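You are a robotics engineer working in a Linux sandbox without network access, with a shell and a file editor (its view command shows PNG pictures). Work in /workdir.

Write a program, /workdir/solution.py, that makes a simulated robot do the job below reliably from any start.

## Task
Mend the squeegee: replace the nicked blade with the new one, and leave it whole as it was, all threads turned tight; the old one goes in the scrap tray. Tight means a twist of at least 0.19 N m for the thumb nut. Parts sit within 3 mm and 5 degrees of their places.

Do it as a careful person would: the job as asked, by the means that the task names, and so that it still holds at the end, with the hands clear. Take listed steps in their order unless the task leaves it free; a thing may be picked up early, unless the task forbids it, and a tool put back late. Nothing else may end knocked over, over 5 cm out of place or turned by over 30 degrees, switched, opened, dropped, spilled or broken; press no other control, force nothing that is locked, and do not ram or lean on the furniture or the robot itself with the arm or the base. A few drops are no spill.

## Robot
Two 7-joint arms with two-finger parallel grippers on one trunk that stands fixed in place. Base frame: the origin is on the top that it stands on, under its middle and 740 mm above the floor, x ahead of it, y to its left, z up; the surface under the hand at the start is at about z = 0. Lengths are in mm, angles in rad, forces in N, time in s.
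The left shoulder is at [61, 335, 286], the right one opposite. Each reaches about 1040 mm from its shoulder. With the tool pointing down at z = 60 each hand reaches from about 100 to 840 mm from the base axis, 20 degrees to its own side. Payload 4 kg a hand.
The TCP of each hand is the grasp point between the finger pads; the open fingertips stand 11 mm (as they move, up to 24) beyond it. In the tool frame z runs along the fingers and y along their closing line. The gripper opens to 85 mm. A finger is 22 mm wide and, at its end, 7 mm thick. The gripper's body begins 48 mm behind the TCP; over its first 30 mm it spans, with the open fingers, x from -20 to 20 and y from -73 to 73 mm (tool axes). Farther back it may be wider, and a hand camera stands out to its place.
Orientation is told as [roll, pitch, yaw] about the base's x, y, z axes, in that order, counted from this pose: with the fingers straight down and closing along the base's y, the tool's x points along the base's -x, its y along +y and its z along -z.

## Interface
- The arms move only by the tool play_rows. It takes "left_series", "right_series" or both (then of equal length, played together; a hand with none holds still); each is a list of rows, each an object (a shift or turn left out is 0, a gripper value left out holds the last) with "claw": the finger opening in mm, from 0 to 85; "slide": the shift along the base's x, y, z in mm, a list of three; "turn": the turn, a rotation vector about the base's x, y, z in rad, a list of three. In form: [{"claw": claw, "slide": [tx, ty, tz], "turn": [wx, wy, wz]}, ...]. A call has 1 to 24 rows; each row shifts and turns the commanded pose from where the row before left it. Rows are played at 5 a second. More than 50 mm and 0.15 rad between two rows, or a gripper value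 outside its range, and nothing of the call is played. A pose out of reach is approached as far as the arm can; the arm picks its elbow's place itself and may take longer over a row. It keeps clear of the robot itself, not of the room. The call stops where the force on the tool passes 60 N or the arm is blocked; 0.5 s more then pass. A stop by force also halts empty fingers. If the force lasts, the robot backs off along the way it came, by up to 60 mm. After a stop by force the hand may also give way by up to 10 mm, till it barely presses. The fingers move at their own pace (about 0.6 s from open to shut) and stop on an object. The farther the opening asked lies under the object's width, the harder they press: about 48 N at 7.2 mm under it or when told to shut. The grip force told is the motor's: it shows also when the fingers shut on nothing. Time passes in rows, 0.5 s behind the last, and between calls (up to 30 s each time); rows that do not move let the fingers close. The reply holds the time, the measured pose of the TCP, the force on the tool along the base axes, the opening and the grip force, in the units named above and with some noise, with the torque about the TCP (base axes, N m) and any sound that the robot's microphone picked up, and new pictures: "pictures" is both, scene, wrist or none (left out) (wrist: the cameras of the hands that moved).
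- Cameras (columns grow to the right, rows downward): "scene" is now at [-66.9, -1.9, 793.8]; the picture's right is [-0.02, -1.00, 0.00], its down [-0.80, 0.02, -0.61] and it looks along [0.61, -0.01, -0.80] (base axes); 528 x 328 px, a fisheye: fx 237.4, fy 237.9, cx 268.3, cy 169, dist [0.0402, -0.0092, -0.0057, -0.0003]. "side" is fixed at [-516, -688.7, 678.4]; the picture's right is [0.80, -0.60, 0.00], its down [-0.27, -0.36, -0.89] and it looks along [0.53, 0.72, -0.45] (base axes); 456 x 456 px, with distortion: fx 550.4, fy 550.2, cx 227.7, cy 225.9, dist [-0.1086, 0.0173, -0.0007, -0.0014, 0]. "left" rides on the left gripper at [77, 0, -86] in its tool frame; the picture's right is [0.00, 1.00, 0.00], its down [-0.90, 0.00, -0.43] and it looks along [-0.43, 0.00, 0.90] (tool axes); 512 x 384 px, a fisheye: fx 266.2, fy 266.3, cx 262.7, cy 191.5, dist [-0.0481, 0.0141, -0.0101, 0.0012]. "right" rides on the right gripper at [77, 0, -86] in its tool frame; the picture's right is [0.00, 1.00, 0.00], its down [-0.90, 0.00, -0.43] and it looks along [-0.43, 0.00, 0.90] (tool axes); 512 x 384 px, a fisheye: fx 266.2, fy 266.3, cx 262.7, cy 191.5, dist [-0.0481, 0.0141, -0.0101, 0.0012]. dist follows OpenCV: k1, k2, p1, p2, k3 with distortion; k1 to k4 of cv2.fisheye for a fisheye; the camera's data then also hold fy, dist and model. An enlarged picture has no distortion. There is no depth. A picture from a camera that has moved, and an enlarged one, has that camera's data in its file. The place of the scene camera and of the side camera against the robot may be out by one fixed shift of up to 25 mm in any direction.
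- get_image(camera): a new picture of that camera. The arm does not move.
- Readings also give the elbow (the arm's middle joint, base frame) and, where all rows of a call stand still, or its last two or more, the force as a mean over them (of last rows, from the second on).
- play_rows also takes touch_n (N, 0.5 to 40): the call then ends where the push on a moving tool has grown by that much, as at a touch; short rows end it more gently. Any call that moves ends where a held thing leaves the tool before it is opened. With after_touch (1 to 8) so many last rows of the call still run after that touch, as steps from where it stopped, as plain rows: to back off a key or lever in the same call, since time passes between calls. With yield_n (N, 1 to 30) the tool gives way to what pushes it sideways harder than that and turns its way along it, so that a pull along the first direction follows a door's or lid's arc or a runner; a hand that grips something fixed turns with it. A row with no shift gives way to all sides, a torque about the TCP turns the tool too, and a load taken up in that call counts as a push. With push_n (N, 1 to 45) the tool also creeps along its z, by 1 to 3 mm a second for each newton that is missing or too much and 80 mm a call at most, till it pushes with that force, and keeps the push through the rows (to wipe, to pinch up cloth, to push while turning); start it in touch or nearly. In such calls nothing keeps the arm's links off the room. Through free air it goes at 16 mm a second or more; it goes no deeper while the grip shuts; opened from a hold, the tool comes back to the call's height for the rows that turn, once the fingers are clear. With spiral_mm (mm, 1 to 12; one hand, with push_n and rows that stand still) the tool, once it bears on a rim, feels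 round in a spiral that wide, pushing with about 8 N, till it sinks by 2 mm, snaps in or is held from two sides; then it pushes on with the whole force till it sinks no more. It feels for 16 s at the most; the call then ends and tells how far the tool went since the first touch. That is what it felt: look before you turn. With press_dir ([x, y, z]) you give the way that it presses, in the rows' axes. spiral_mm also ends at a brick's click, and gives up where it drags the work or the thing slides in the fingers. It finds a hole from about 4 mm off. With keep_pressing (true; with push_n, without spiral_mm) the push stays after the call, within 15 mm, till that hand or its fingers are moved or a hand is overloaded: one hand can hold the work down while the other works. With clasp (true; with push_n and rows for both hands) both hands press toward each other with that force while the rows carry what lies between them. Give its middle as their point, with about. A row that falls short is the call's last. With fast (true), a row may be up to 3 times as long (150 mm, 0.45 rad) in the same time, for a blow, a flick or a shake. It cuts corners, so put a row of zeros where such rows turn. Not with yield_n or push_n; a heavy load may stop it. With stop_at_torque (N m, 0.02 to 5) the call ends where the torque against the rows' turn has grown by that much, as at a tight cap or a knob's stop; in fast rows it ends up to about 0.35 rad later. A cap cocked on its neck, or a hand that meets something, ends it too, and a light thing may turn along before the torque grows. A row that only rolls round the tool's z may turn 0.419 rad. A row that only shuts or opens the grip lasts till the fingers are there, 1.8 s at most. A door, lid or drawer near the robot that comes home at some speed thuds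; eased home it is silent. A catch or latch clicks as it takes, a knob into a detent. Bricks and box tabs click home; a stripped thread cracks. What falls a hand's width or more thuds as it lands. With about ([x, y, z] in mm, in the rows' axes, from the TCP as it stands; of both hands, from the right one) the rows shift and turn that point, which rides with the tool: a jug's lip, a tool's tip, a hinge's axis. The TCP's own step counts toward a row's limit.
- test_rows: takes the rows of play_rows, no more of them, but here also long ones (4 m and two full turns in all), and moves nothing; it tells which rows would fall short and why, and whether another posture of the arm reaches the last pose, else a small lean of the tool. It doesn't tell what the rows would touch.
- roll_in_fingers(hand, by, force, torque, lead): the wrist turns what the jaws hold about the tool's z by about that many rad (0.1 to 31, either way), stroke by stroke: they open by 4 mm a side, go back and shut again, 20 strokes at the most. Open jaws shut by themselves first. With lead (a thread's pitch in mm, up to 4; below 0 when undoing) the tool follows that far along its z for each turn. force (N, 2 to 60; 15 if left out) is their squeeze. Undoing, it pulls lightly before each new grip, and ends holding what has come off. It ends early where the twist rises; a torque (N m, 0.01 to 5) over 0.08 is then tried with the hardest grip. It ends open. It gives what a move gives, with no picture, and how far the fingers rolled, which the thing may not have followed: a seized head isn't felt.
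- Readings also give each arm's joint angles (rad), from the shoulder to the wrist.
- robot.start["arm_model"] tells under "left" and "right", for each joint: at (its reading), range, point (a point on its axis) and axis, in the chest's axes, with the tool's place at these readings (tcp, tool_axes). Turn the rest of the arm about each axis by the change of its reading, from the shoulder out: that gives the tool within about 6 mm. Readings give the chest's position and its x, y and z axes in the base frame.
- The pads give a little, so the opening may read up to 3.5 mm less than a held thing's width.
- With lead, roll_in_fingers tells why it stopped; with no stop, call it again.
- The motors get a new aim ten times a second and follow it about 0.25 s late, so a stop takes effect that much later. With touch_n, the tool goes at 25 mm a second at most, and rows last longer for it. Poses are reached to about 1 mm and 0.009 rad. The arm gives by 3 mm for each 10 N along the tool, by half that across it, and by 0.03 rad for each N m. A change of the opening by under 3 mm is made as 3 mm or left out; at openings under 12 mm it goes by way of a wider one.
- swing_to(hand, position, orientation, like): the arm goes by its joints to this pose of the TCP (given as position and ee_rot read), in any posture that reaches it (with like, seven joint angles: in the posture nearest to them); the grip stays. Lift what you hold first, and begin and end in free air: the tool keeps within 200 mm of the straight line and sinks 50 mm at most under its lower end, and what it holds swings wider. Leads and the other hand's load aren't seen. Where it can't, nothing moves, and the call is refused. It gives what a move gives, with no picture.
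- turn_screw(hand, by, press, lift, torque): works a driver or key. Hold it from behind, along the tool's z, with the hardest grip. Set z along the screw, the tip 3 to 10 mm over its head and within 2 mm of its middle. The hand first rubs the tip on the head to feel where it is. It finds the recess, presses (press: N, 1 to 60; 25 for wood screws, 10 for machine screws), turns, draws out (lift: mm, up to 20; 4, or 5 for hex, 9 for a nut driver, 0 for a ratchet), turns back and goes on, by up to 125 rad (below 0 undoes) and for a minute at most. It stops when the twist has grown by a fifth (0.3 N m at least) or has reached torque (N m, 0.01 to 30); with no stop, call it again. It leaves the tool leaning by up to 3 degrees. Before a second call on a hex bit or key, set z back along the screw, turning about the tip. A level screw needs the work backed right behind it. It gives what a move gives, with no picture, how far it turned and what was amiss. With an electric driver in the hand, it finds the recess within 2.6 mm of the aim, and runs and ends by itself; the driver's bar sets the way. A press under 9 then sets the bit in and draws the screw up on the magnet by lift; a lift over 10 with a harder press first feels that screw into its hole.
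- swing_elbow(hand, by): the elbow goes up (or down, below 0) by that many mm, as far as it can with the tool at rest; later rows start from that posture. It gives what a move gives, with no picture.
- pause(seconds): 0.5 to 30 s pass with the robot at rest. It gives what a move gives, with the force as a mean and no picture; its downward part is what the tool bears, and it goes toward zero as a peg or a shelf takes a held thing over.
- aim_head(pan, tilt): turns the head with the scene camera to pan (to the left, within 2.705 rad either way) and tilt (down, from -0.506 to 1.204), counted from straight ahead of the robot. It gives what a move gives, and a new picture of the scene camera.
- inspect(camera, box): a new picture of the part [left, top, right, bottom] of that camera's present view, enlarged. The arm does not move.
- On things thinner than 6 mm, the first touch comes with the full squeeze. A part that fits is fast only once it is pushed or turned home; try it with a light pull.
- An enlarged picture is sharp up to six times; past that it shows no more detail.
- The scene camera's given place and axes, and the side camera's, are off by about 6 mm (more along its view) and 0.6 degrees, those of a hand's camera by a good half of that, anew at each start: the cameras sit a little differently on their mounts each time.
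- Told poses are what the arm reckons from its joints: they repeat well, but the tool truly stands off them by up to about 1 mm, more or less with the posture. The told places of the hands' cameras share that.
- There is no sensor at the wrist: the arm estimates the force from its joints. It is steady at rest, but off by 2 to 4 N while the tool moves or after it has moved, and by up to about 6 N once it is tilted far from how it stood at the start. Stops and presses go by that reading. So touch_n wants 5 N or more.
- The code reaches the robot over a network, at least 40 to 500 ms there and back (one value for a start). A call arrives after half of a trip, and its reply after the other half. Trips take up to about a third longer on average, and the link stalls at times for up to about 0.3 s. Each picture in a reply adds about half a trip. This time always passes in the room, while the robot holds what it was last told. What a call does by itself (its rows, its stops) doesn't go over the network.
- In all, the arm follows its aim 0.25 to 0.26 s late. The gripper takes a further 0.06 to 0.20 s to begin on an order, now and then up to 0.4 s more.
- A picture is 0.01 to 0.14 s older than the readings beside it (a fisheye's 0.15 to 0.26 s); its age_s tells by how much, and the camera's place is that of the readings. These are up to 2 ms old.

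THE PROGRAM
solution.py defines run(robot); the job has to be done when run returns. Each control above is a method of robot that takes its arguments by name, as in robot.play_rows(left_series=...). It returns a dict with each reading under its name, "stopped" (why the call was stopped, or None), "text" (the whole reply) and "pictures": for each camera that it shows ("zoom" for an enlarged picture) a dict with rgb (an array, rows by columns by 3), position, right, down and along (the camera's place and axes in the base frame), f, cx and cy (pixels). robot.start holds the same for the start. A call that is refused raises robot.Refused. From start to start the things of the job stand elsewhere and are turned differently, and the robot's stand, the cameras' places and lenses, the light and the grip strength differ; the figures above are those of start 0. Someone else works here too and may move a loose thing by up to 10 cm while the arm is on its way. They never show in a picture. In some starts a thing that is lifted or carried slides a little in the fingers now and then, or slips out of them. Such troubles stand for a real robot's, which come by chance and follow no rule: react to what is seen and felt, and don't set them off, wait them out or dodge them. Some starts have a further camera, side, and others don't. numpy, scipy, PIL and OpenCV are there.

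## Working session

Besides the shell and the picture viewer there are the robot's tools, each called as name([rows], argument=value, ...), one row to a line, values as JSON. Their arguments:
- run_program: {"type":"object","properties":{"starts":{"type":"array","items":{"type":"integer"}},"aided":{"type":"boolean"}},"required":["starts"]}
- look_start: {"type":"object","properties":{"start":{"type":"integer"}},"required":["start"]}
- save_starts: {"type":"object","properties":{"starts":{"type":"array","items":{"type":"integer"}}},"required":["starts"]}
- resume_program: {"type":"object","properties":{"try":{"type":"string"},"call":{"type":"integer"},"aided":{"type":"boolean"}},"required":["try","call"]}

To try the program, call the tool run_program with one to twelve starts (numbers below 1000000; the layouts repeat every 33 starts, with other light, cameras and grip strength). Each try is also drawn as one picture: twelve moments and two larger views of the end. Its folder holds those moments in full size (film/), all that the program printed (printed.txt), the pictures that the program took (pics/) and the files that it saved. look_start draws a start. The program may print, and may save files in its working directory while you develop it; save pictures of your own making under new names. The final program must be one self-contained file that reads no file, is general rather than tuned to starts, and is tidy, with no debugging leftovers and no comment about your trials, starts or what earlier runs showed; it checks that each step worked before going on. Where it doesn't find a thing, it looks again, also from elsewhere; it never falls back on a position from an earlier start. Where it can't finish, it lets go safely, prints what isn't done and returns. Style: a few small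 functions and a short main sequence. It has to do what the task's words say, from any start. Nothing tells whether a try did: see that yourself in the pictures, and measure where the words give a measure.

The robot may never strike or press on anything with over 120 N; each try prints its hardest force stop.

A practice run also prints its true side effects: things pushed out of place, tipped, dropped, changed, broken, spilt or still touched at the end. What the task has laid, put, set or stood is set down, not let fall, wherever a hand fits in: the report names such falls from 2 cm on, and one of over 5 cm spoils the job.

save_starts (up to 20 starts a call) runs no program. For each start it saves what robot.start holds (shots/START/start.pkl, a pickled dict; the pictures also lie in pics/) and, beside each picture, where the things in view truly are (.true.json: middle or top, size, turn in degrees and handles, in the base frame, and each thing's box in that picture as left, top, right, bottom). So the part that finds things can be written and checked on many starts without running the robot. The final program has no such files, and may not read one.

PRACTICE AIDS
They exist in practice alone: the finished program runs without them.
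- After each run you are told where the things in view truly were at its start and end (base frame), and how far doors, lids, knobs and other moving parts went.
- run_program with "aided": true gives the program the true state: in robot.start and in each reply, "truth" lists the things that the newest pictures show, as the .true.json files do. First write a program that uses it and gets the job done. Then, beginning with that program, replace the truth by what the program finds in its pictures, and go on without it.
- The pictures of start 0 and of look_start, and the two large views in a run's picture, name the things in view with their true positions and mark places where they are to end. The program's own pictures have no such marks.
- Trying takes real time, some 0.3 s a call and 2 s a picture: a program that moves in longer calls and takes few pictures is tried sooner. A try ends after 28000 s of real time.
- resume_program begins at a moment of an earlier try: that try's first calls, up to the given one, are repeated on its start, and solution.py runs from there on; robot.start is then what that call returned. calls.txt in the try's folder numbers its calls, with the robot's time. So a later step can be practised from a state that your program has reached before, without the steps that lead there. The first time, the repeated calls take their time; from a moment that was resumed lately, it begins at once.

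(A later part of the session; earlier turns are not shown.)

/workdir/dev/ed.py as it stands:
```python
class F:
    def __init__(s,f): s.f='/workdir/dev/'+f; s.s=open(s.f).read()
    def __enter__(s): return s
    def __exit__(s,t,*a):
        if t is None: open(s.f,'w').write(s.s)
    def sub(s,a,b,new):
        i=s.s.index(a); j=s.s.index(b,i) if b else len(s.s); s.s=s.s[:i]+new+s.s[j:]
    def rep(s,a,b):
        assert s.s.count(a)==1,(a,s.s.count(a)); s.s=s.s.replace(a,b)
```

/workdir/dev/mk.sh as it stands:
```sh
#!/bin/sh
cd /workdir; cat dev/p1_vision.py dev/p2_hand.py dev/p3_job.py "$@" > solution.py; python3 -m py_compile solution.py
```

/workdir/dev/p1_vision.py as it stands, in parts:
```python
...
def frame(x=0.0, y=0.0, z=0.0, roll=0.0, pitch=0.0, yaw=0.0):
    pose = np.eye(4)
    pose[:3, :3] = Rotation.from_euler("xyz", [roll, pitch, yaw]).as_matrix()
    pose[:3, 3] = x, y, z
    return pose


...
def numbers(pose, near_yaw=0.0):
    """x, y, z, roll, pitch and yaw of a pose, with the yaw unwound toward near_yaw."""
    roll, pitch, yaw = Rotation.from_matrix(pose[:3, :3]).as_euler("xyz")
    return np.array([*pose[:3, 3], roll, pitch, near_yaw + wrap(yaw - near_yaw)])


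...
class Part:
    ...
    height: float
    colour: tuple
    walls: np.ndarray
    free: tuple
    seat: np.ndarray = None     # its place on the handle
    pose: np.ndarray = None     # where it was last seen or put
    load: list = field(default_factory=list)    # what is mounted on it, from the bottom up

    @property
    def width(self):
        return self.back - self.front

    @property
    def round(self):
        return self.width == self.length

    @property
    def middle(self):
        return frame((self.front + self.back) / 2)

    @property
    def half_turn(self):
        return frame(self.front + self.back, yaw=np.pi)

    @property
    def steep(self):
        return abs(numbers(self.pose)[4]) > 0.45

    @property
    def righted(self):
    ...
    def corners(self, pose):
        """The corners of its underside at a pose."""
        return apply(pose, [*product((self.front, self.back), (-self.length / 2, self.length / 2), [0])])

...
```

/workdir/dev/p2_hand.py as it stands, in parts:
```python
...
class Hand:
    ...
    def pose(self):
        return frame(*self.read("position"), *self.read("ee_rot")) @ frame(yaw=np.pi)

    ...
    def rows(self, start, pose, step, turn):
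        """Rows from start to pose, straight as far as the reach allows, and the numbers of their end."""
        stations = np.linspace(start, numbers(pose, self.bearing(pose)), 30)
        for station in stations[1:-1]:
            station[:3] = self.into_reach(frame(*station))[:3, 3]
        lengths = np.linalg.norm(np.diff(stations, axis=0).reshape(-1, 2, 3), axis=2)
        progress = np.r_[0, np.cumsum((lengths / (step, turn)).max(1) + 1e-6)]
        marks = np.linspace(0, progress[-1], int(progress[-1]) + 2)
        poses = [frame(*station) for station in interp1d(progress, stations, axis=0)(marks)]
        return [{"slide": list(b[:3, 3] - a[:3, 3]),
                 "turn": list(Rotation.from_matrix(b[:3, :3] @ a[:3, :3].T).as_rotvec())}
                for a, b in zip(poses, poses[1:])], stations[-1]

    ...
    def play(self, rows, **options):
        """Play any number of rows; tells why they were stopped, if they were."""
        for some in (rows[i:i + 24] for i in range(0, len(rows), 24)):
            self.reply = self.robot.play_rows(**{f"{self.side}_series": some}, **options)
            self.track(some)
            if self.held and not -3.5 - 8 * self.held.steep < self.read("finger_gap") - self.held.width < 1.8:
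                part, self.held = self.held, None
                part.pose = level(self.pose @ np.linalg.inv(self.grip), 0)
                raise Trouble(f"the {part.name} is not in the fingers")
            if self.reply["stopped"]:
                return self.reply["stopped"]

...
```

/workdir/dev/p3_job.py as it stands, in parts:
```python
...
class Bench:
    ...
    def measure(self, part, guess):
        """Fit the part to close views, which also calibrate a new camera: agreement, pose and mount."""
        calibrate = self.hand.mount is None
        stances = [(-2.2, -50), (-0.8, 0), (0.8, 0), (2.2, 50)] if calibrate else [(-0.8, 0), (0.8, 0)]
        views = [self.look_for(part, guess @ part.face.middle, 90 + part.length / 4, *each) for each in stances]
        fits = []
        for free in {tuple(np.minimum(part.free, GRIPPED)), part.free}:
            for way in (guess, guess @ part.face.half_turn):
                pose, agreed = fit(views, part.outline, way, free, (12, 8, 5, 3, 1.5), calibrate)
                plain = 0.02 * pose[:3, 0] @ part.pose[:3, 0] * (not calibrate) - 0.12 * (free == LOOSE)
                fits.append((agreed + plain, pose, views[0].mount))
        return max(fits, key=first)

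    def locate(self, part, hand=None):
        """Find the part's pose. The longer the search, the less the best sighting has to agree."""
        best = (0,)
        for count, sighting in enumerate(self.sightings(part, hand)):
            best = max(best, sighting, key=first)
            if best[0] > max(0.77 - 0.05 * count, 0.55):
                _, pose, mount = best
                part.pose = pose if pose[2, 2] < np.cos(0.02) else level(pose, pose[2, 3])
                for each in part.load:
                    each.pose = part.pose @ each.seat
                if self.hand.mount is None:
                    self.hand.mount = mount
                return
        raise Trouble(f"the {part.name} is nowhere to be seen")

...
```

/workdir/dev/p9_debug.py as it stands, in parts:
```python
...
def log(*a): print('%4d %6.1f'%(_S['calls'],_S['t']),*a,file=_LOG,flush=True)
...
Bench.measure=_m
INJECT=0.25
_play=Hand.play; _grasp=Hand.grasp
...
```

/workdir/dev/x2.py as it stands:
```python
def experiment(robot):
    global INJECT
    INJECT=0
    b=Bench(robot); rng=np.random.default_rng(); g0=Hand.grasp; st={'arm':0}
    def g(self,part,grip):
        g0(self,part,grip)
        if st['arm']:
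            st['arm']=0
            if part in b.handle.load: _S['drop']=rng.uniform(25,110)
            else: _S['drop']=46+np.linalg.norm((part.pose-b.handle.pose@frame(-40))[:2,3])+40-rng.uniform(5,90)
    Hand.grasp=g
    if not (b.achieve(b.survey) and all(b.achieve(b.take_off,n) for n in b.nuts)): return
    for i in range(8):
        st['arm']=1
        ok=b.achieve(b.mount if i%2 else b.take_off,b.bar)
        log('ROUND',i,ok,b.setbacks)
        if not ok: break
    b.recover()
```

run_program(starts=[110,113,96,142], aided=true)

```text
start 110: the program ran to its end; ended at 1562 s after 750 calls; force stops 0; side effects: none; picture: runs/032_start110/film.png
truly, at the start (base frame, mm): squeegee handle middle [276.0, -13.0, 18.0], turned -91.0 degrees; new blade middle [252.0, 322.0, 17.0], turned -87.0 degrees; clamp bar middle [243.0, -13.0, 25.0], turned -91.0 degrees; thumb nut middle [244.0, 49.0, 36.0], turned -91.0 degrees; thumb nut middle [243.0, -75.0, 36.0], turned -91.0 degrees; nicked blade middle [230.0, -13.0, 16.0], turned -91.0 degrees; scrap top [362.0, -338.0, 4.0], turned -116.0 degrees; leaflet middle [493.0, 63.0, 133.0], turned -96.0 degrees; scrap tray middle [362.0, -338.0, 15.0], turned -116.0 degrees; screen ink pot middle [620.0, -488.0, 65.0], turned -102.0 degrees; blade rest middle [252.0, 322.0, 6.0], turned -87.0 degrees
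truly, at the end (base frame, mm): squeegee handle middle [278.0, -14.0, 18.0], turned -91.0 degrees; new blade middle [252.0, 322.0, 17.0], turned -87.0 degrees; clamp bar middle [272.0, 75.0, 27.0], turned -91.0 degrees; thumb nut middle [155.0, 144.0, 8.0], turned 144.0 degrees; thumb nut middle [139.0, -112.0, 8.0], turned 160.0 degrees; nicked blade middle [231.0, -13.0, 16.0], turned -90.0 degrees; scrap top [362.0, -338.0, 4.0], turned -116.0 degrees; cloud piece middle [344.0, -883.0, 12.0], turned -78.0 degrees; headland piece middle [232.0, -875.0, 12.0], turned -73.0 degrees; relief ink tin middle [620.0, -712.0, 35.0], turned -84.0 degrees; sky piece middle [330.0, -1004.0, 12.0], turned -99.0 degrees; relief ink tin middle [640.0, -832.0, 28.0], turned -67.0 degrees; hull piece middle [220.0, -1012.0, 12.0], turned -104.0 degrees
Setback: the clamp bar is not in the fingers.
Setback: the clamp bar is not in the fingers.
Setback: the clamp bar is not where it should be.
Setback: the clamp bar is not where it should be.
Setback: the clamp bar is not where it should be.
Setback: the clamp bar is not where it should be.
Setback: the clamp bar is not where it should be.
Setback: the clamp bar is not in the fingers.
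Setback: the clamp bar is not where it should be.
Setback: the clamp bar is not where it should be.

start 113: the program ran to its end; ended at 1936 s after 938 calls; force stops 0; side effects: none; picture: runs/032_start113/film.png
truly, at the start (base frame, mm): squeegee handle middle [239.0, 215.0, 18.0], turned -99.0 degrees; new blade middle [198.0, 501.0, 17.0], turned -117.0 degrees; clamp bar middle [206.0, 220.0, 25.0], turned -99.0 degrees; thumb nut middle [216.0, 281.0, 36.0], turned -99.0 degrees; thumb nut middle [197.0, 158.0, 36.0], turned -99.0 degrees; nicked blade middle [194.0, 222.0, 16.0], turned -99.0 degrees; scrap top [185.0, -90.0, 4.0], turned -81.0 degrees; leaflet middle [477.0, 146.0, 133.0], turned -76.0 degrees; blade rest middle [198.0, 501.0, 6.0], turned -117.0 degrees; scrap tray middle [185.0, -90.0, 15.0], turned -81.0 degrees
truly, at the end (base frame, mm): squeegee handle middle [239.0, 216.0, 18.0], turned -99.0 degrees; new blade middle [198.0, 501.0, 17.0], turned -117.0 degrees; clamp bar middle [223.0, 172.0, 27.0], turned -100.0 degrees; thumb nut middle [362.0, -48.0, 8.0], turned 151.0 degrees; thumb nut middle [298.0, 2.0, 8.0], turned 148.0 degrees; nicked blade middle [194.0, 224.0, 16.0], turned -99.0 degrees; scrap top [188.0, -90.0, 4.0], turned -82.0 degrees; sky piece middle [329.0, -804.0, 12.0], turned -99.0 degrees; cloud piece middle [344.0, -683.0, 12.0], turned -78.0 degrees; headland piece middle [232.0, -675.0, 12.0], turned -73.0 degrees; hull piece middle [219.0, -812.0, 12.0], turned -104.0 degrees; blade rest middle [198.0, 501.0, 6.0], turned -117.0 degrees; relief ink tin middle [640.0, -632.0, 28.0], turned -67.0 degrees
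Setback: the clamp bar is not in the fingers.
Setback: the clamp bar is not in the fingers.
Setback: the clamp bar is not where it should be.
Setback: the clamp bar is not in the fingers.
Setback: something is in the fingers' way at the clamp bar.
Setback: something is in the fingers' way at the clamp bar.
Setback: something is in the fingers' way at the clamp bar.
Setback: something is in the fingers' way at the clamp bar.
Setback: something is in the fingers' way at the clamp bar.
Setback: something is in the fingers' way at the clamp bar.

start 96: the program ran to its end; ended at 2031 s after 926 calls; force stops 0; side effects: none; picture: runs/032_start96/film.png
truly, at the start (base frame, mm): squeegee handle middle [323.0, 52.0, 18.0], turned -147.0 degrees; new blade middle [164.0, 321.0, 17.0], turned -92.0 degrees; clamp bar middle [305.0, 80.0, 25.0], turned -147.0 degrees; thumb nut middle [357.0, 114.0, 36.0], turned -147.0 degrees; thumb nut middle [253.0, 46.0, 36.0], turned -147.0 degrees; nicked blade middle [298.0, 91.0, 16.0], turned -147.0 degrees; scrap top [345.0, -233.0, 4.0], turned -114.0 degrees; leaflet middle [593.0, 76.0, 133.0], turned -92.0 degrees; scrap tray middle [345.0, -233.0, 15.0], turned -114.0 degrees; blade rest middle [164.0, 321.0, 6.0], turned -92.0 degrees
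truly, at the end (base frame, mm): squeegee handle middle [329.0, 41.0, 18.0], turned -143.0 degrees; new blade middle [164.0, 321.0, 17.0], turned -92.0 degrees; clamp bar middle [294.0, 139.0, 4.0], turned -144.0 degrees; thumb nut middle [307.0, 208.0, 8.0], turned 84.0 degrees; thumb nut middle [197.0, 187.0, 8.0], turned -179.0 degrees; nicked blade middle [302.0, 78.0, 16.0], turned -143.0 degrees; scrap top [345.0, -233.0, 4.0], turned -114.0 degrees; cloud piece middle [344.0, -783.0, 12.0], turned -78.0 degrees; headland piece middle [232.0, -775.0, 12.0], turned -73.0 degrees; sky piece middle [330.0, -904.0, 12.0], turned -99.0 degrees; hull piece middle [220.0, -912.0, 12.0], turned -104.0 degrees; relief ink tin middle [640.0, -732.0, 28.0], turned -67.0 degrees; relief ink tin middle [620.0, -612.0, 35.0], turned -84.0 degrees
Setback: the clamp bar is not in the fingers.
Setback: the clamp bar is not in the fingers.
Setback: the clamp bar is not where it should be.
Setback: the clamp bar is not in the fingers.
Setback: the clamp bar is not in the fingers.
Setback: the clamp bar is not in the fingers.
Setback: something is in the fingers' way at the clamp bar.
Setback: something is in the fingers' way at the clamp bar.
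Setback: the clamp bar is not in the fingers.
Setback: the clamp bar is not where it should be.
Setback: the clamp bar is not where it should be.
Setback: the clamp bar is not where it should be.
Setback: the clamp bar is not where it should be.
Setback: the clamp bar is not where it should be.
Setback: the clamp bar is not where it should be.
Setback: the clamp bar is not where it should be.
Setback: the clamp bar is not where it should be.

start 142: the program ran to its end; ended at 1092 s after 473 calls; force stops 0; side effects: none; picture: runs/032_start142/film.png
truly, at the start (base frame, mm): squeegee handle middle [303.0, -69.0, 18.0], turned -73.0 degrees; new blade middle [318.0, 254.0, 17.0], turned -84.0 degrees; clamp bar middle [271.0, -79.0, 25.0], turned -73.0 degrees; thumb nut middle [254.0, -20.0, 36.0], turned -73.0 degrees; thumb nut middle [289.0, -138.0, 36.0], turned -73.0 degrees; nicked blade middle [259.0, -83.0, 16.0], turned -73.0 degrees; scrap top [305.0, -390.0, 4.0], turned -105.0 degrees; leaflet middle [573.0, -70.0, 133.0], turned -89.0 degrees; screen ink pot middle [620.0, -538.0, 65.0], turned -102.0 degrees; blade rest middle [318.0, 254.0, 6.0], turned -84.0 degrees; scrap tray middle [305.0, -390.0, 15.0], turned -105.0 degrees
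truly, at the end (base frame, mm): squeegee handle middle [302.0, -71.0, 18.0], turned -73.0 degrees; new blade middle [318.0, 254.0, 17.0], turned -84.0 degrees; clamp bar middle [288.0, -72.0, 23.0], turned -73.0 degrees; thumb nut middle [151.0, 87.0, 8.0], turned 160.0 degrees; thumb nut middle [167.0, -137.0, 8.0], turned 172.0 degrees; nicked blade middle [258.0, -85.0, 16.0], turned -73.0 degrees; scrap top [305.0, -390.0, 4.0], turned -105.0 degrees; cloud piece middle [344.0, -933.0, 12.0], turned -78.0 degrees; headland piece middle [233.0, -925.0, 12.0], turned -73.0 degrees; relief ink tin middle [620.0, -762.0, 35.0], turned -84.0 degrees; screen ink pot middle [620.0, -538.0, 65.0], turned -102.0 degrees
Setback: the clamp bar is not in the fingers.
Setback: something is in the fingers' way at the clamp bar.
Setback: something is in the fingers' way at the clamp bar.
Setback: something is in the fingers' way at the clamp bar.
Setback: something is in the fingers' way at the clamp bar.
Setback: something is in the fingers' way at the clamp bar.
Setback: something is in the fingers' way at the clamp bar.
Setback: something is in the fingers' way at the clamp bar.
Setback: something is in the fingers' way at the clamp bar.
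Setback: something is in the fingers' way at the clamp bar.
```

```bash
cd /workdir/runs; cat > ../dev/barlog.py <<'EOF'
import sys,re,numpy as np
for d in sys.argv[1:]:
    print('==',d); H=None; B=None; last=None
    for l in open(d+'/log.txt'):
        for n,x,y,z,a,t in re.findall(r'(squeegee handle|clamp bar) (-?\d+),(-?\d+),(-?\d+) y(-?\d+) t(\d+)',l):
            v=np.array([x,y,z,a,t],float)
            if n[0]=='s': H=v
            else: B=v
        def rel(p):
            a=np.radians(H[3]); dx,dy=p[:2]-H[:2]; return 'u%d v%d'%(dx*np.cos(a)+dy*np.sin(a)+33,-dx*np.sin(a)+dy*np.cos(a))
        c=l.split()[0]
        if 'ROUND' in l or 'INJECT' in l: print(c,' '.join(l.split()[2:]))
        elif 'measure clamp bar' in l:
            m=re.search(r'-> \(([\d.-]+),\[([^]]*)\]',l); p=np.array(m[2].split(),float); last='%s %s z%d r%d p%d'%(m[1],rel(p),p[2],p[3],p[4])
        elif 'find clamp bar' in l: f='%s true %s z%d dy%d t%d | seen %s'%(c,rel(B),B[2],(B[3]-H[3]+90)%180-90,B[4],last)
        elif '>> grasp' in l and 'bar' in l: g=np.array(re.search(r'\[([^]]*)\]',l)[1].split(),float); print(f,'| grip',l.split()[4][0],int(g[1]))
        elif 'TROUBLE' in l: print('     ',c,' '.join(l.split()[4:]).replace('the clamp bar','')[:40])
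EOF
python3 ../dev/barlog.py 032_start110 032_start113 032_start96 032_start142 | awk '/^     /{printf "%s", $0; next}{printf "\n%s",$0}' | sed -E 's/ +/ /g'
```

```text
== 032_start110
215 true u0 v0 z25 dy1 t0 | seen 0.93 u0 v0 z20 r0 p0 | grip r 0
223 !!! INJECT clamp bar 224 lower is not in the fingers
314 true u31 v89 z24 dy0 t41 | seen 0.75 u33 v89 z21 r0 p-41 | grip r 31 321 grasp is not in the fingers
462 true u25 v88 z27 dy0 t90 | seen 0.59 u84 v-285 z19 r18 p-71 | grip l -28 466 grasp is not where it should be
494 true u25 v88 z27 dy0 t90 | seen 0.38 u97 v-287 z27 r0 p0 | grip l 35 507 grasp is not where it should be
534 true u25 v88 z27 dy0 t90 | seen 0.56 u82 v-285 z14 r32 p-69 | grip l 3 538 grasp is not where it should be
554 true u25 v88 z27 dy0 t90 | seen 0.77 u87 v-288 z29 r0 p-72 | grip l -31 567 grasp is not where it should be
606 true u25 v88 z27 dy0 t90 | seen 0.57 u84 v-283 z16 r25 p-70 | grip l 75 610 grasp is not where it should be
638 true u25 v88 z27 dy0 t90 | seen 0.39 u97 v-286 z26 r0 p0 | grip l -28 653 grasp is not in the fingers
698 true u25 v88 z27 dy0 t90 | seen 0.51 u85 v-280 z14 r27 p-69 | grip l -3 702 grasp is not where it should be
730 true u25 v88 z27 dy0 t90 | seen 0.40 u97 v-285 z25 r0 p0 | grip l 31 742 grasp is not where it should be
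748 ROUND 0 False 10
== 032_start113
274 true u0 v0 z25 dy0 t0 | seen 0.93 u1 v-1 z20 r0 p0 | grip r 0
282 !!! INJECT clamp bar 283 lower is not in the fingers
379 true u19 v-46 z23 dy0 t32 | seen 0.82 u17 v-48 z19 r0 p30 | grip r -85 387 lift_off is not in the fingers
453 true u24 v-45 z27 dy-1 t90 | seen 0.33 u-25 v-286 z30 r5 p0 | grip l 6 466 grasp is not where it should be
505 true u24 v-45 z27 dy-1 t90 | seen 0.54 u-26 v-304 z11 r56 p-68 | grip r 75 520 grasp is not in the fingers
818 true u24 v-45 z27 dy-1 t90 | seen 0.59 u174 v-618 z0 r15 p75 | grip r -3 824 grasp something is in the fingers' way a
840 true u24 v-45 z27 dy-1 t90 | seen 0.76 u170 v-617 z-5 r1 p76 | grip r -38 846 grasp something is in the fingers' way a
862 true u24 v-45 z27 dy-1 t90 | seen 0.76 u171 v-617 z-4 r2 p76 | grip r 28 868 grasp something is in the fingers' way a
884 true u24 v-45 z27 dy-1 t90 | seen 0.75 u174 v-616 z-4 r0 p76 | grip r -75 890 grasp something is in the fingers' way a
909 true u24 v-45 z27 dy-1 t90 | seen 0.75 u175 v-616 z-5 r0 p76 | grip r 28 915 grasp something is in the fingers' way a
925 true u24 v-45 z27 dy-1 t90 | seen 0.78 u177 v-616 z-4 r0 p76 | grip r 28 931 grasp something is in the fingers' way a
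935 ROUND 0 False 10
== 032_start96
217 true u0 v0 z25 dy0 t0 | seen 0.96 u1 v0 z20 r0 p0 | grip l 0
233 !!! INJECT clamp bar 234 lower is not in the fingers
261 true u-56 v51 z4 dy0 t0 | seen 0.91 u-57 v51 z0 r0 p0 | grip l 75
273 ROUND 0 True 1
279 true u-159 v178 z4 dy-17 t0 | seen 0.91 u-159 v178 z0 r0 p0 | grip l 0
293 !!! INJECT clamp bar 294 bring is not in the fingers
321 true u-54 v24 z4 dy0 t0 | seen 0.95 u-55 v24 z0 r0 p0 | grip l 107 338 bring is not where it should be
359 true u-143 v165 z4 dy-39 t0 | seen 0.92 u-143 v165 z-1 r0 p0 | grip r -75
402 ROUND 1 True 2
414 true u0 v0 z25 dy0 t0 | seen 0.91 u0 v0 z20 r0 p0 | grip l 0
422 !!! INJECT clamp bar 423 lower is not in the fingers
450 true u-63 v53 z4 dy-2 t0 | seen 0.91 u-63 v53 z0 r0 p0 | grip l 75
462 ROUND 2 True 1
468 true u-182 v194 z4 dy-2 t0 | seen 0.93 u-183 v194 z0 r0 p0 | grip l 0
489 !!! INJECT clamp bar 490 lower is not in the fingers
518 true u-19 v1 z25 dy1 t0 | seen 0.97 u-20 v0 z20 r0 p0 | grip l 35
545 ROUND 3 True 1
557 true u0 v0 z25 dy0 t0 | seen 0.90 u0 v0 z20 r0 p0 | grip l 0
565 !!! INJECT clamp bar 566 lower is not in the fingers
593 true u-25 v26 z24 dy-6 t9 | seen 0.87 u-25 v26 z20 r1 p-10 | grip l 35 599 grasp something is in the fingers' way a
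614 true u-25 v26 z24 dy-6 t9 | seen 1.00 u-25 v26 z20 r1 p-10 | grip r -75
634 ROUND 4 True 2
648 true u-159 v196 z4 dy-23 t0 | seen 0.93 u-160 v196 z0 r0 p0 | grip l 0 660 grasp something is in the fingers' way a
687 true u-178 v246 z4 dy-24 t0 | seen 0.90 u-178 v246 z-1 r0 p0 | grip l 35
709 !!! INJECT clamp bar 710 bring is not in the fingers
726 true u-66 v31 z4 dy-1 t0 | seen 0.89 u-38 v5 z-3 r0 p0 | grip l -75 736 grasp is not where it should be
752 true u-66 v31 z4 dy-1 t0 | seen 0.85 u-36 v3 z0 r0 p0 | grip r 35 762 grasp is not where it should be
778 true u-66 v31 z4 dy-1 t0 | seen 0.87 u-39 v5 z-4 r0 p0 | grip l 0 788 grasp is not where it should be
804 true u-66 v31 z4 dy-1 t0 | seen 0.83 u-36 v4 z0 r0 p0 | grip r -35 814 grasp is not where it should be
830 true u-66 v31 z4 dy-1 t0 | seen 0.86 u-37 v1 z0 r6 p0 | grip l 78 840 grasp is not where it should be
856 true u-66 v31 z4 dy-1 t0 | seen 0.85 u-36 v3 z0 r0 p0 | grip r -35 866 grasp is not where it should be
882 true u-66 v31 z4 dy-1 t0 | seen 0.86 u-39 v5 z-5 r0 p0 | grip l 35 892 grasp is not where it should be
908 true u-66 v31 z4 dy-1 t0 | seen 0.84 u-36 v5 z-1 r0 p0 | grip r 35 918 grasp is not where it should be
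924 ROUND 5 False 10
== 032_start142
204 true u0 v0 z25 dy0 t0 | seen 0.92 u0 v0 z20 r0 p0 | grip l 0
212 !!! INJECT clamp bar 213 lower is not in the fingers
240 true u19 v3 z23 dy0 t152 | seen 0.82 u17 v2 z19 r0 p28 | grip r 107 254 grasp something is in the fingers' way a
272 true u19 v3 z23 dy0 t151 | seen 0.87 u17 v2 z19 r0 p28 | grip l -75 278 grasp something is in the fingers' way a
294 true u19 v3 z23 dy0 t150 | seen 0.88 u16 v2 z19 r0 p28 | grip r 104 300 grasp something is in the fingers' way a
318 true u19 v3 z23 dy0 t150 | seen 0.90 u17 v2 z18 r0 p28 | grip r 107 332 grasp something is in the fingers' way a
348 true u19 v3 z23 dy0 t150 | seen 0.88 u16 v2 z18 r0 p28 | grip r 107 354 grasp something is in the fingers' way a
372 true u19 v3 z23 dy0 t150 | seen 0.89 u17 v2 z19 r0 p28 | grip r 107 387 grasp something is in the fingers' way a
403 true u19 v3 z23 dy0 t150 | seen 0.91 u16 v2 z19 r0 p28 | grip r 107 409 grasp something is in the fingers' way a
427 true u19 v3 z23 dy0 t150 | seen 0.86 u17 v2 z18 r0 p28 | grip r 107 441 grasp something is in the fingers' way a
457 true u19 v3 z23 dy0 t150 | seen 0.90 u16 v2 z19 r0 p28 | grip r 107 463 grasp something is in the fingers' way a
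470 ROUND 0 False 10
```

```bash
cd /workdir/dev; cat > e15.py <<'EOF'
from ed import F
with F('p1_vision.py') as f:
    f.sub('''    @property
    def steep(self):''','''    @property
    def face(self):''','''    @property
    def steep(self):
        """By how much it leans more steeply than a hand can."""
        pitch = numbers(self.pose)[4]
        return pitch - np.clip(pitch, -0.45, 0.45)

    @property
    def righted(self):
        """From its own frame to that of a box round it which leans no more than a hand can."""
        depth = self.width * abs(np.sin(self.steep)) + self.height * np.cos(self.steep)
        tilt = frame(z=self.height / 2, pitch=-self.steep) @ frame(z=-depth / 2)
        return self.middle @ tilt @ np.linalg.inv(self.middle)

''')
with F('p2_hand.py') as f:
    f.rep("-3.5 - 8 * self.held.steep <","-3.5 <")
with F('p3_job.py') as f:
    f.rep("fits.append((agreed + plain, pose, views[0].mount))","fits.append(((agreed + plain) * (pose[2, 2] > 0.55), pose, views[0].mount))")
    f.rep("if best[0] > max(0.77 - 0.05 * count, 0.55):","if best[0] > max(0.77 - 0.05 * count, 0.55) and (count or self.setbacks < 2):")
EOF
python3 e15.py; ./mk.sh dev/p9_debug.py dev/x2.py; cd /workdir; python3 - <<'EOF'
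import runpy,os
os.chdir('/tmp'); g=runpy.run_path('/workdir/solution.py')
b=g['plate']('b',-15,8,g['GREY'],21)
for p in (0,0.3,0.7,-0.9):
    b.pose=g['frame'](200,0,10,pitch=p); print(p,b.steep,g['numbers'](b.pose@b.righted))
EOF
```

```text
0 0.0 [200.   0.  10.   0.   0.   0.]
0.3 0.0 [200.    0.   10.    0.    0.3   0. ]
0.7 0.25000000000000017 [199.3   0.    6.2   0.    0.4   0. ]
-0.9 -0.45 [201.3   0.    3.4   0.   -0.5   0. ]
```

run_program(starts=[110,113,96,141], aided=true)

```text
start 110: the program ran to its end; ended at 1629 s after 835 calls; force stops 0; side effects: none; picture: runs/033_start110/film.png
truly, at the start (base frame, mm): squeegee handle middle [276.0, -13.0, 18.0], turned -91.0 degrees; new blade middle [252.0, 322.0, 17.0], turned -87.0 degrees; clamp bar middle [243.0, -13.0, 25.0], turned -91.0 degrees; thumb nut middle [244.0, 49.0, 36.0], turned -91.0 degrees; thumb nut middle [243.0, -75.0, 36.0], turned -91.0 degrees; nicked blade middle [230.0, -13.0, 16.0], turned -91.0 degrees; scrap top [362.0, -338.0, 4.0], turned -116.0 degrees; leaflet middle [493.0, 63.0, 133.0], turned -96.0 degrees; scrap tray middle [362.0, -338.0, 15.0], turned -116.0 degrees; screen ink pot middle [620.0, -488.0, 65.0], turned -102.0 degrees; blade rest middle [252.0, 322.0, 6.0], turned -87.0 degrees
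truly, at the end (base frame, mm): 
Setback: the clamp bar is not in the fingers.
Setback: the clamp bar is not in the fingers.
Setback: the clamp bar is not where it should be.
Setback: the clamp bar is not in the fingers.
Setback: something is in the fingers' way at the clamp bar.
Setback: something is in the fingers' way at the clamp bar.
Setback: something is in the fingers' way at the clamp bar.
Setback: something is in the fingers' way at the clamp bar.
Setback: something is in the fingers' way at the clamp bar.
Setback: something is in the fingers' way at the clamp bar.
Setback: something is in the fingers' way at the clamp bar.

start 113: the program ran to its end; ended at 1298 s after 590 calls; force stops 0; side effects: none; picture: runs/033_start113/film.png
truly, at the start (base frame, mm): squeegee handle middle [239.0, 215.0, 18.0], turned -99.0 degrees; new blade middle [198.0, 501.0, 17.0], turned -117.0 degrees; clamp bar middle [206.0, 220.0, 25.0], turned -99.0 degrees; thumb nut middle [216.0, 281.0, 36.0], turned -99.0 degrees; thumb nut middle [197.0, 158.0, 36.0], turned -99.0 degrees; nicked blade middle [194.0, 222.0, 16.0], turned -99.0 degrees; scrap top [185.0, -90.0, 4.0], turned -81.0 degrees; leaflet middle [477.0, 146.0, 133.0], turned -76.0 degrees; blade rest middle [198.0, 501.0, 6.0], turned -117.0 degrees; scrap tray middle [185.0, -90.0, 15.0], turned -81.0 degrees
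truly, at the end (base frame, mm): squeegee handle middle [239.0, 216.0, 18.0], turned -99.0 degrees; new blade middle [198.0, 501.0, 17.0], turned -117.0 degrees; clamp bar middle [231.0, 197.0, 24.0], turned -99.0 degrees; thumb nut middle [361.0, -48.0, 8.0], turned 152.0 degrees; thumb nut middle [298.0, 1.0, 8.0], turned 3.0 degrees; nicked blade middle [193.0, 224.0, 16.0], turned -99.0 degrees; scrap top [185.0, -90.0, 4.0], turned -81.0 degrees; sky piece middle [329.0, -804.0, 12.0], turned -99.0 degrees; cloud piece middle [344.0, -683.0, 12.0], turned -78.0 degrees; headland piece middle [232.0, -675.0, 12.0], turned -73.0 degrees; hull piece middle [219.0, -812.0, 12.0], turned -104.0 degrees; blade rest middle [198.0, 501.0, 6.0], turned -117.0 degrees; relief ink tin middle [640.0, -632.0, 28.0], turned -67.0 degrees
Setback: the clamp bar is not in the fingers.
Setback: row 5 steps farther than a row can; nothing moved.
Setback: row 6 steps farther than a row can; nothing moved.
Setback: row 5 steps farther than a row can; nothing moved.
Setback: row 6 steps farther than a row can; nothing moved.
Setback: row 6 steps farther than a row can; nothing moved.
Setback: row 5 steps farther than a row can; nothing moved.
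Setback: row 5 steps farther than a row can; nothing moved.
Setback: row 6 steps farther than a row can; nothing moved.
Setback: row 6 steps farther than a row can; nothing moved.

start 96: the program ran to its end; ended at 1869 s after 859 calls; force stops 0; side effects: none; picture: runs/033_start96/film.png
truly, at the start (base frame, mm): squeegee handle middle [323.0, 52.0, 18.0], turned -147.0 degrees; new blade middle [164.0, 321.0, 17.0], turned -92.0 degrees; clamp bar middle [305.0, 80.0, 25.0], turned -147.0 degrees; thumb nut middle [357.0, 114.0, 36.0], turned -147.0 degrees; thumb nut middle [253.0, 46.0, 36.0], turned -147.0 degrees; nicked blade middle [298.0, 91.0, 16.0], turned -147.0 degrees; scrap top [345.0, -233.0, 4.0], turned -114.0 degrees; leaflet middle [593.0, 76.0, 133.0], turned -92.0 degrees; scrap tray middle [345.0, -233.0, 15.0], turned -114.0 degrees; blade rest middle [164.0, 321.0, 6.0], turned -92.0 degrees
truly, at the end (base frame, mm): squeegee handle middle [323.0, 54.0, 18.0], turned -147.0 degrees; new blade middle [164.0, 321.0, 17.0], turned -92.0 degrees; clamp bar middle [305.0, 82.0, 25.0], turned -147.0 degrees; thumb nut middle [304.0, 200.0, 8.0], turned 103.0 degrees; thumb nut middle [175.0, 135.0, 8.0], turned 105.0 degrees; nicked blade middle [299.0, 92.0, 16.0], turned -147.0 degrees; scrap top [345.0, -233.0, 4.0], turned -114.0 degrees; cloud piece middle [344.0, -783.0, 12.0], turned -78.0 degrees; headland piece middle [232.0, -775.0, 12.0], turned -73.0 degrees; sky piece middle [330.0, -904.0, 12.0], turned -99.0 degrees; hull piece middle [220.0, -912.0, 12.0], turned -104.0 degrees; relief ink tin middle [620.0, -612.0, 35.0], turned -84.0 degrees; relief ink tin middle [640.0, -732.0, 28.0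], turned -67.0 degrees
Setback: the clamp bar is not in the fingers.
Setback: the clamp bar is not in the fingers.
Setback: the clamp bar is not where it should be.
Setback: the clamp bar is not in the fingers.
Setback: the clamp bar is not in the fingers.
Setback: the clamp bar is not in the fingers.
Setback: the clamp bar is not in the fingers.
Setback: the clamp bar is not in the fingers.
Setback: the clamp bar is not in the fingers.

start 141: the program ran to its end; ended at 5758 s after 2981 calls; force stops 0; side effects: none; picture: runs/033_start141/film.png
truly, at the start (base frame, mm): squeegee handle middle [412.0, 136.0, 18.0], turned -97.0 degrees; new blade middle [180.0, 216.0, 17.0], turned -79.0 degrees; clamp bar middle [379.0, 140.0, 25.0], turned -97.0 degrees; thumb nut middle [387.0, 202.0, 36.0], turned -97.0 degrees; thumb nut middle [372.0, 78.0, 36.0], turned -97.0 degrees; nicked blade middle [366.0, 142.0, 16.0], turned -97.0 degrees; scrap top [201.0, -132.0, 4.0], turned 156.0 degrees; leaflet middle [605.0, 43.0, 133.0], turned -89.0 degrees; scrap tray middle [201.0, -132.0, 15.0], turned 156.0 degrees; blade rest middle [180.0, 216.0, 6.0], turned -79.0 degrees
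truly, at the end (base frame, mm): squeegee handle middle [412.0, 139.0, 18.0], turned -97.0 degrees; new blade middle [180.0, 216.0, 17.0], turned -79.0 degrees; clamp bar middle [362.0, 135.0, 36.0], turned -90.0 degrees; thumb nut middle [276.0, 251.0, 8.0], turned 133.0 degrees; thumb nut middle [275.0, -22.0, 8.0], turned 129.0 degrees; nicked blade middle [367.0, 145.0, 16.0], turned -97.0 degrees; scrap top [201.0, -132.0, 4.0], turned 156.0 degrees; cloud piece middle [344.0, -883.0, 12.0], turned -78.0 degrees; headland piece middle [232.0, -875.0, 12.0], turned -73.0 degrees; relief ink tin middle [620.0, -712.0, 35.0], turned -84.0 degrees; sky piece middle [329.0, -1004.0, 12.0], turned -99.0 degrees; hull piece middle [219.0, -1012.0, 12.0], turned -104.0 degrees; relief ink tin middle [640.0, -832.0, 28.0], turned -67.0 degrees
Setback: the clamp bar is not in the fingers.
Setback: the clamp bar is not where it should be.
Setback: the clamp bar is nowhere to be seen.
Setback: the clamp bar is nowhere to be seen.
Setback: the clamp bar is nowhere to be seen.
Setback: the clamp bar is nowhere to be seen.
Setback: the clamp bar is nowhere to be seen.
Setback: the clamp bar is nowhere to be seen.
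Setback: the clamp bar is nowhere to be seen.
Setback: the clamp bar is nowhere to be seen.
```

```bash
cd /workdir/runs; python3 ../dev/barlog.py 033_start110 033_start113 033_start141 | awk '/^     /{printf "%s", $0; next}{printf "\n%s",$0}' | sed -E 's/ +/ /g' | cut -c1-150 | grep -v '^.*ROUND' | awk 'NR<22 || /141/ || f{print; if(/start141/)f=1}'; echo; grep -E 'measure clamp' 033_start141/log.txt | head -8 | cut -c1-140; grep -o 'clamp bar [0-9,-]* y[0-9-]* t[0-9]*' 033_start141/log.txt | tail -2; grep -A3 '>> grasp' 033_start113/log.txt | tail -4 | cut -c1-170
```

```text
== 033_start110
199 true u0 v0 z25 dy1 t0 | seen 0.93 u0 v1 z20 r0 p0 | grip l 0
215 !!! INJECT clamp bar 216 lower is not in the fingers
243 true u-29 v-28 z24 dy3 t7 | seen 0.88 u-28 v-28 z19 r0 p-10 | grip l 35
261 true u-81 v-182 z4 dy37 t0 | seen 0.92 u-82 v-182 z0 r0 p0 | grip l 0
275 !!! INJECT clamp bar 276 bring is not in the fingers
401 true u-50 v-7 z14 dy0 t52 | seen 0.61 u-48 v-3 z-1 r0 p0 | grip r 35 411 grasp is not where it should be
433 true u-50 v-7 z14 dy0 t52 | seen 0.61 u-46 v-8 z9 r0 p-37 | grip l -104 459 grasp is not in the fingers
488 true u-60 v-8 z15 dy3 t117 | seen 0.86 u-57 v-7 z-1 r0 p0 | grip r 35 512 grasp something is in the fingers' way a
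540 true u-60 v-8 z15 dy3 t117 | seen 0.44 u-52 v-8 z13 r11 p0 | grip l 0 564 grasp something is in the fingers' way a
592 true u-60 v-8 z15 dy3 t117 | seen 0.83 u-57 v-8 z-1 r0 p0 | grip r -35 616 grasp something is in the fingers' way a
646 true u-60 v-8 z15 dy3 t117 | seen 0.83 u-57 v-8 z0 r0 p0 | grip l 75 670 grasp something is in the fingers' way a
698 true u-60 v-8 z15 dy3 t117 | seen 0.82 u-57 v-7 z-1 r0 p0 | grip r -35 722 grasp something is in the fingers' way a
750 true u-60 v-8 z15 dy3 t117 | seen 0.82 u-57 v-8 z-1 r0 p0 | grip l 35 774 grasp something is in the fingers' way a
803 true u-60 v-8 z15 dy3 t117 | seen 0.83 u-57 v-7 z-1 r0 p0 | grip r 35 827 grasp something is in the fingers' way a
== 033_start113
273 true u0 v0 z25 dy0 t0 | seen 0.92 u0 v-1 z21 r0 p0 | grip r 0
281 !!! INJECT clamp bar 282 lower is not in the fingers
348 true u28 v-20 z24 dy0 t142 | seen 0.76 u32 v-21 z21 r0 p-38 | grip r -111
376 true u28 v-20 z24 dy0 t142 | seen 0.43 u26 v-68 z13 r0 p16 | grip r -111
== 033_start141
253 true u0 v1 z25 dy0 t0 | seen 0.89 u0 v0 z20 r0 p0 | grip r 0
261 !!! INJECT clamp bar 262 lower is not in the fingers
277 true u0 v-4 z41 dy0 t0 | seen 0.78 u9 v-61 z-48 r1 p0 | grip r -75 281 grasp is not where it should be 617 locate is nowhere to be seen 967 locate

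 253  728.9    measure clamp bar [379.0 144.0 21.0 0.0 0.0 -7.4] -> (0.89,[379.0 144.0 20.6 0.2 -0.0 -7.3],[-0.8 3.9 -1.1 0.2 0.0 0.2]) 
 277  773.3    measure clamp bar [384.9 100.0 0.0 0.0 0.0 -4.6] -> (0.78,[381.2 80.4 -48.4 1.1 0.0 -7.5],[-0.8 3.9 -1.1 0.2 0.0 0.2]) 
 297  810.5    measure clamp bar [381.2 80.4 -48.4 0.0 0.0 -7.5] -> (0.41,[384.1 76.8 -33.1 16.8 0.1 -9.6],[1.7 2.2 -4.2 0.1 0.4 0.2]) 
 309  830.1    measure clamp bar [251.4 -84.3 13.0 0.0 0.0 60.0] -> (0.34,[244.5 -88.6 11.2 1.0 56.4 66.7],[1.7 2.2 -4.2 0.1 0.4 0.2]) 
 337  889.2    measure clamp bar [205.7 -188.4 13.0 0.0 0.0 68.0] -> (0.37,[200.1 -188.8 13.2 -5.5 -0.0 67.3],[1.7 2.2 -4.2 0.1 0.4 0.2]) 
 343  899.5    measure clamp bar [204.3 -185.2 13.0 0.0 0.0 68.0] -> (0.30,[203.1 -183.0 21.7 0.1 0.0 70.9],[1.7 2.2 -4.2 0.1 0.4 0.2]) 
 349  909.8    measure clamp bar [198.3 -188.6 0.0 0.0 0.0 70.0] -> (0.41,[197.7 -189.9 -8.9 -5.8 -0.0 67.5],[1.7 2.2 -4.2 0.1 0.4 0.2]) 
 365  937.6    measure clamp bar [232.3 230.2 28.0 0.0 0.0 10.0] -> (0.39,[222.0 227.8 16.8 2.2 0.0 9.5],[1.7 2.2 -4.2 0.1 0.4 0.2]) 
clamp bar 379,139,41 y-7 t0
clamp bar 362,135,36 y0 t90
 573 1277.5 >> grasp right clamp bar [4.4 -111.2 23.3 15.3 -33.4 81.4]
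 573 1277.5 >> recover 
 574 1282.1         . r 3  [233.5, 140.1, 148.6] [0.002, 0.003, -1.098] F [-0.2, 0.2, -0.9] Tz -0.01 gap 85.3 0.1 j [ 0.6  0.9 -1.2  0.1] 
 574 1282.1 >> park right
```

```bash
cd /workdir/dev; cat > e16.py <<'EOF'
from ed import F
with F('p2_hand.py') as f:
    f.rep('''        lengths = np.linalg.norm(np.diff(stations, axis=0).reshape(-1, 2, 3), axis=2)
        progress = np.r_[0, np.cumsum((lengths / (step, turn)).max(1) + 1e-6)]
''','''        attitudes = Rotation.from_euler("xyz", stations[:, 3:])
        turns = (attitudes[1:] * attitudes[:-1].inv()).magnitude()
        shifts = np.linalg.norm(np.diff(stations[:, :3], axis=0), axis=1)
        progress = np.r_[0, np.cumsum(np.maximum(shifts / step, turns / turn) + 1e-6)]
''')
with F('p3_job.py') as f:
    f.rep('''                fits.append(((agreed + plain) * (pose[2, 2] > 0.55), pose, views[0].mount))''',
'''                possible = pose[2, 2] > 0.55 and part.corners(pose)[:, 2].min() > -5
                fits.append(((agreed + plain) * possible, pose, views[0].mount))''')
with F('p9_debug.py') as f:
    f.rep("INJECT=0.25","INJECT=0")
EOF
python3 e16.py; ./mk.sh dev/p9_debug.py; cd ../runs; python3 - <<'EOF'
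import glob,re,numpy as np,collections
z=collections.defaultdict(list)
for f in glob.glob('02[3-8]*/log.txt')+glob.glob('030*/log.txt'):
    for l in open(f):
        m=re.search(r'measure ([a-z ]+) \[.*-> \(([\d.-]+),\[([^]]*)\]',l)
        if m and float(m[2])>0.8:
            p=np.array(m[3].split(),float); z[m[1]].append(p[2]-110*abs(np.radians(p[3]))*('nut' not in m[1]))
for k,v in z.items(): print(k,len(v),np.round(sorted(v)[:6],1))
EOF
```

```text
handle 496 [0. 0. 0. 0. 0. 0.]
new blade 105 [-0.6 -0.5 -0.4 -0.3 -0.3 -0.2]
first nut 147 [-0.4 -0.4 -0.3 -0.2 -0.2 -0.1]
second nut 155 [-5.6 -5.3 -5.3 -5.1 -5.1 -5. ]
clamp bar 105 [-2.  -1.7 -1.3 -1.3 -1.2 -1.2]
nicked blade 60 [-0.1  0.3  2.   3.3  3.3  3.5]
scrap tray 117 [0. 0. 0. 0. 0. 0.]
```

```bash
cd /workdir/dev; sed -i 's/\[:, 2\].min() > -5/[:, 2].min() > -9/' p3_job.py; ./mk.sh dev/p9_debug.py; grep -c "> -9" ../solution.py; grep -n '^INJECT' ../solution.py
```

```text
1
1003:INJECT=0
```

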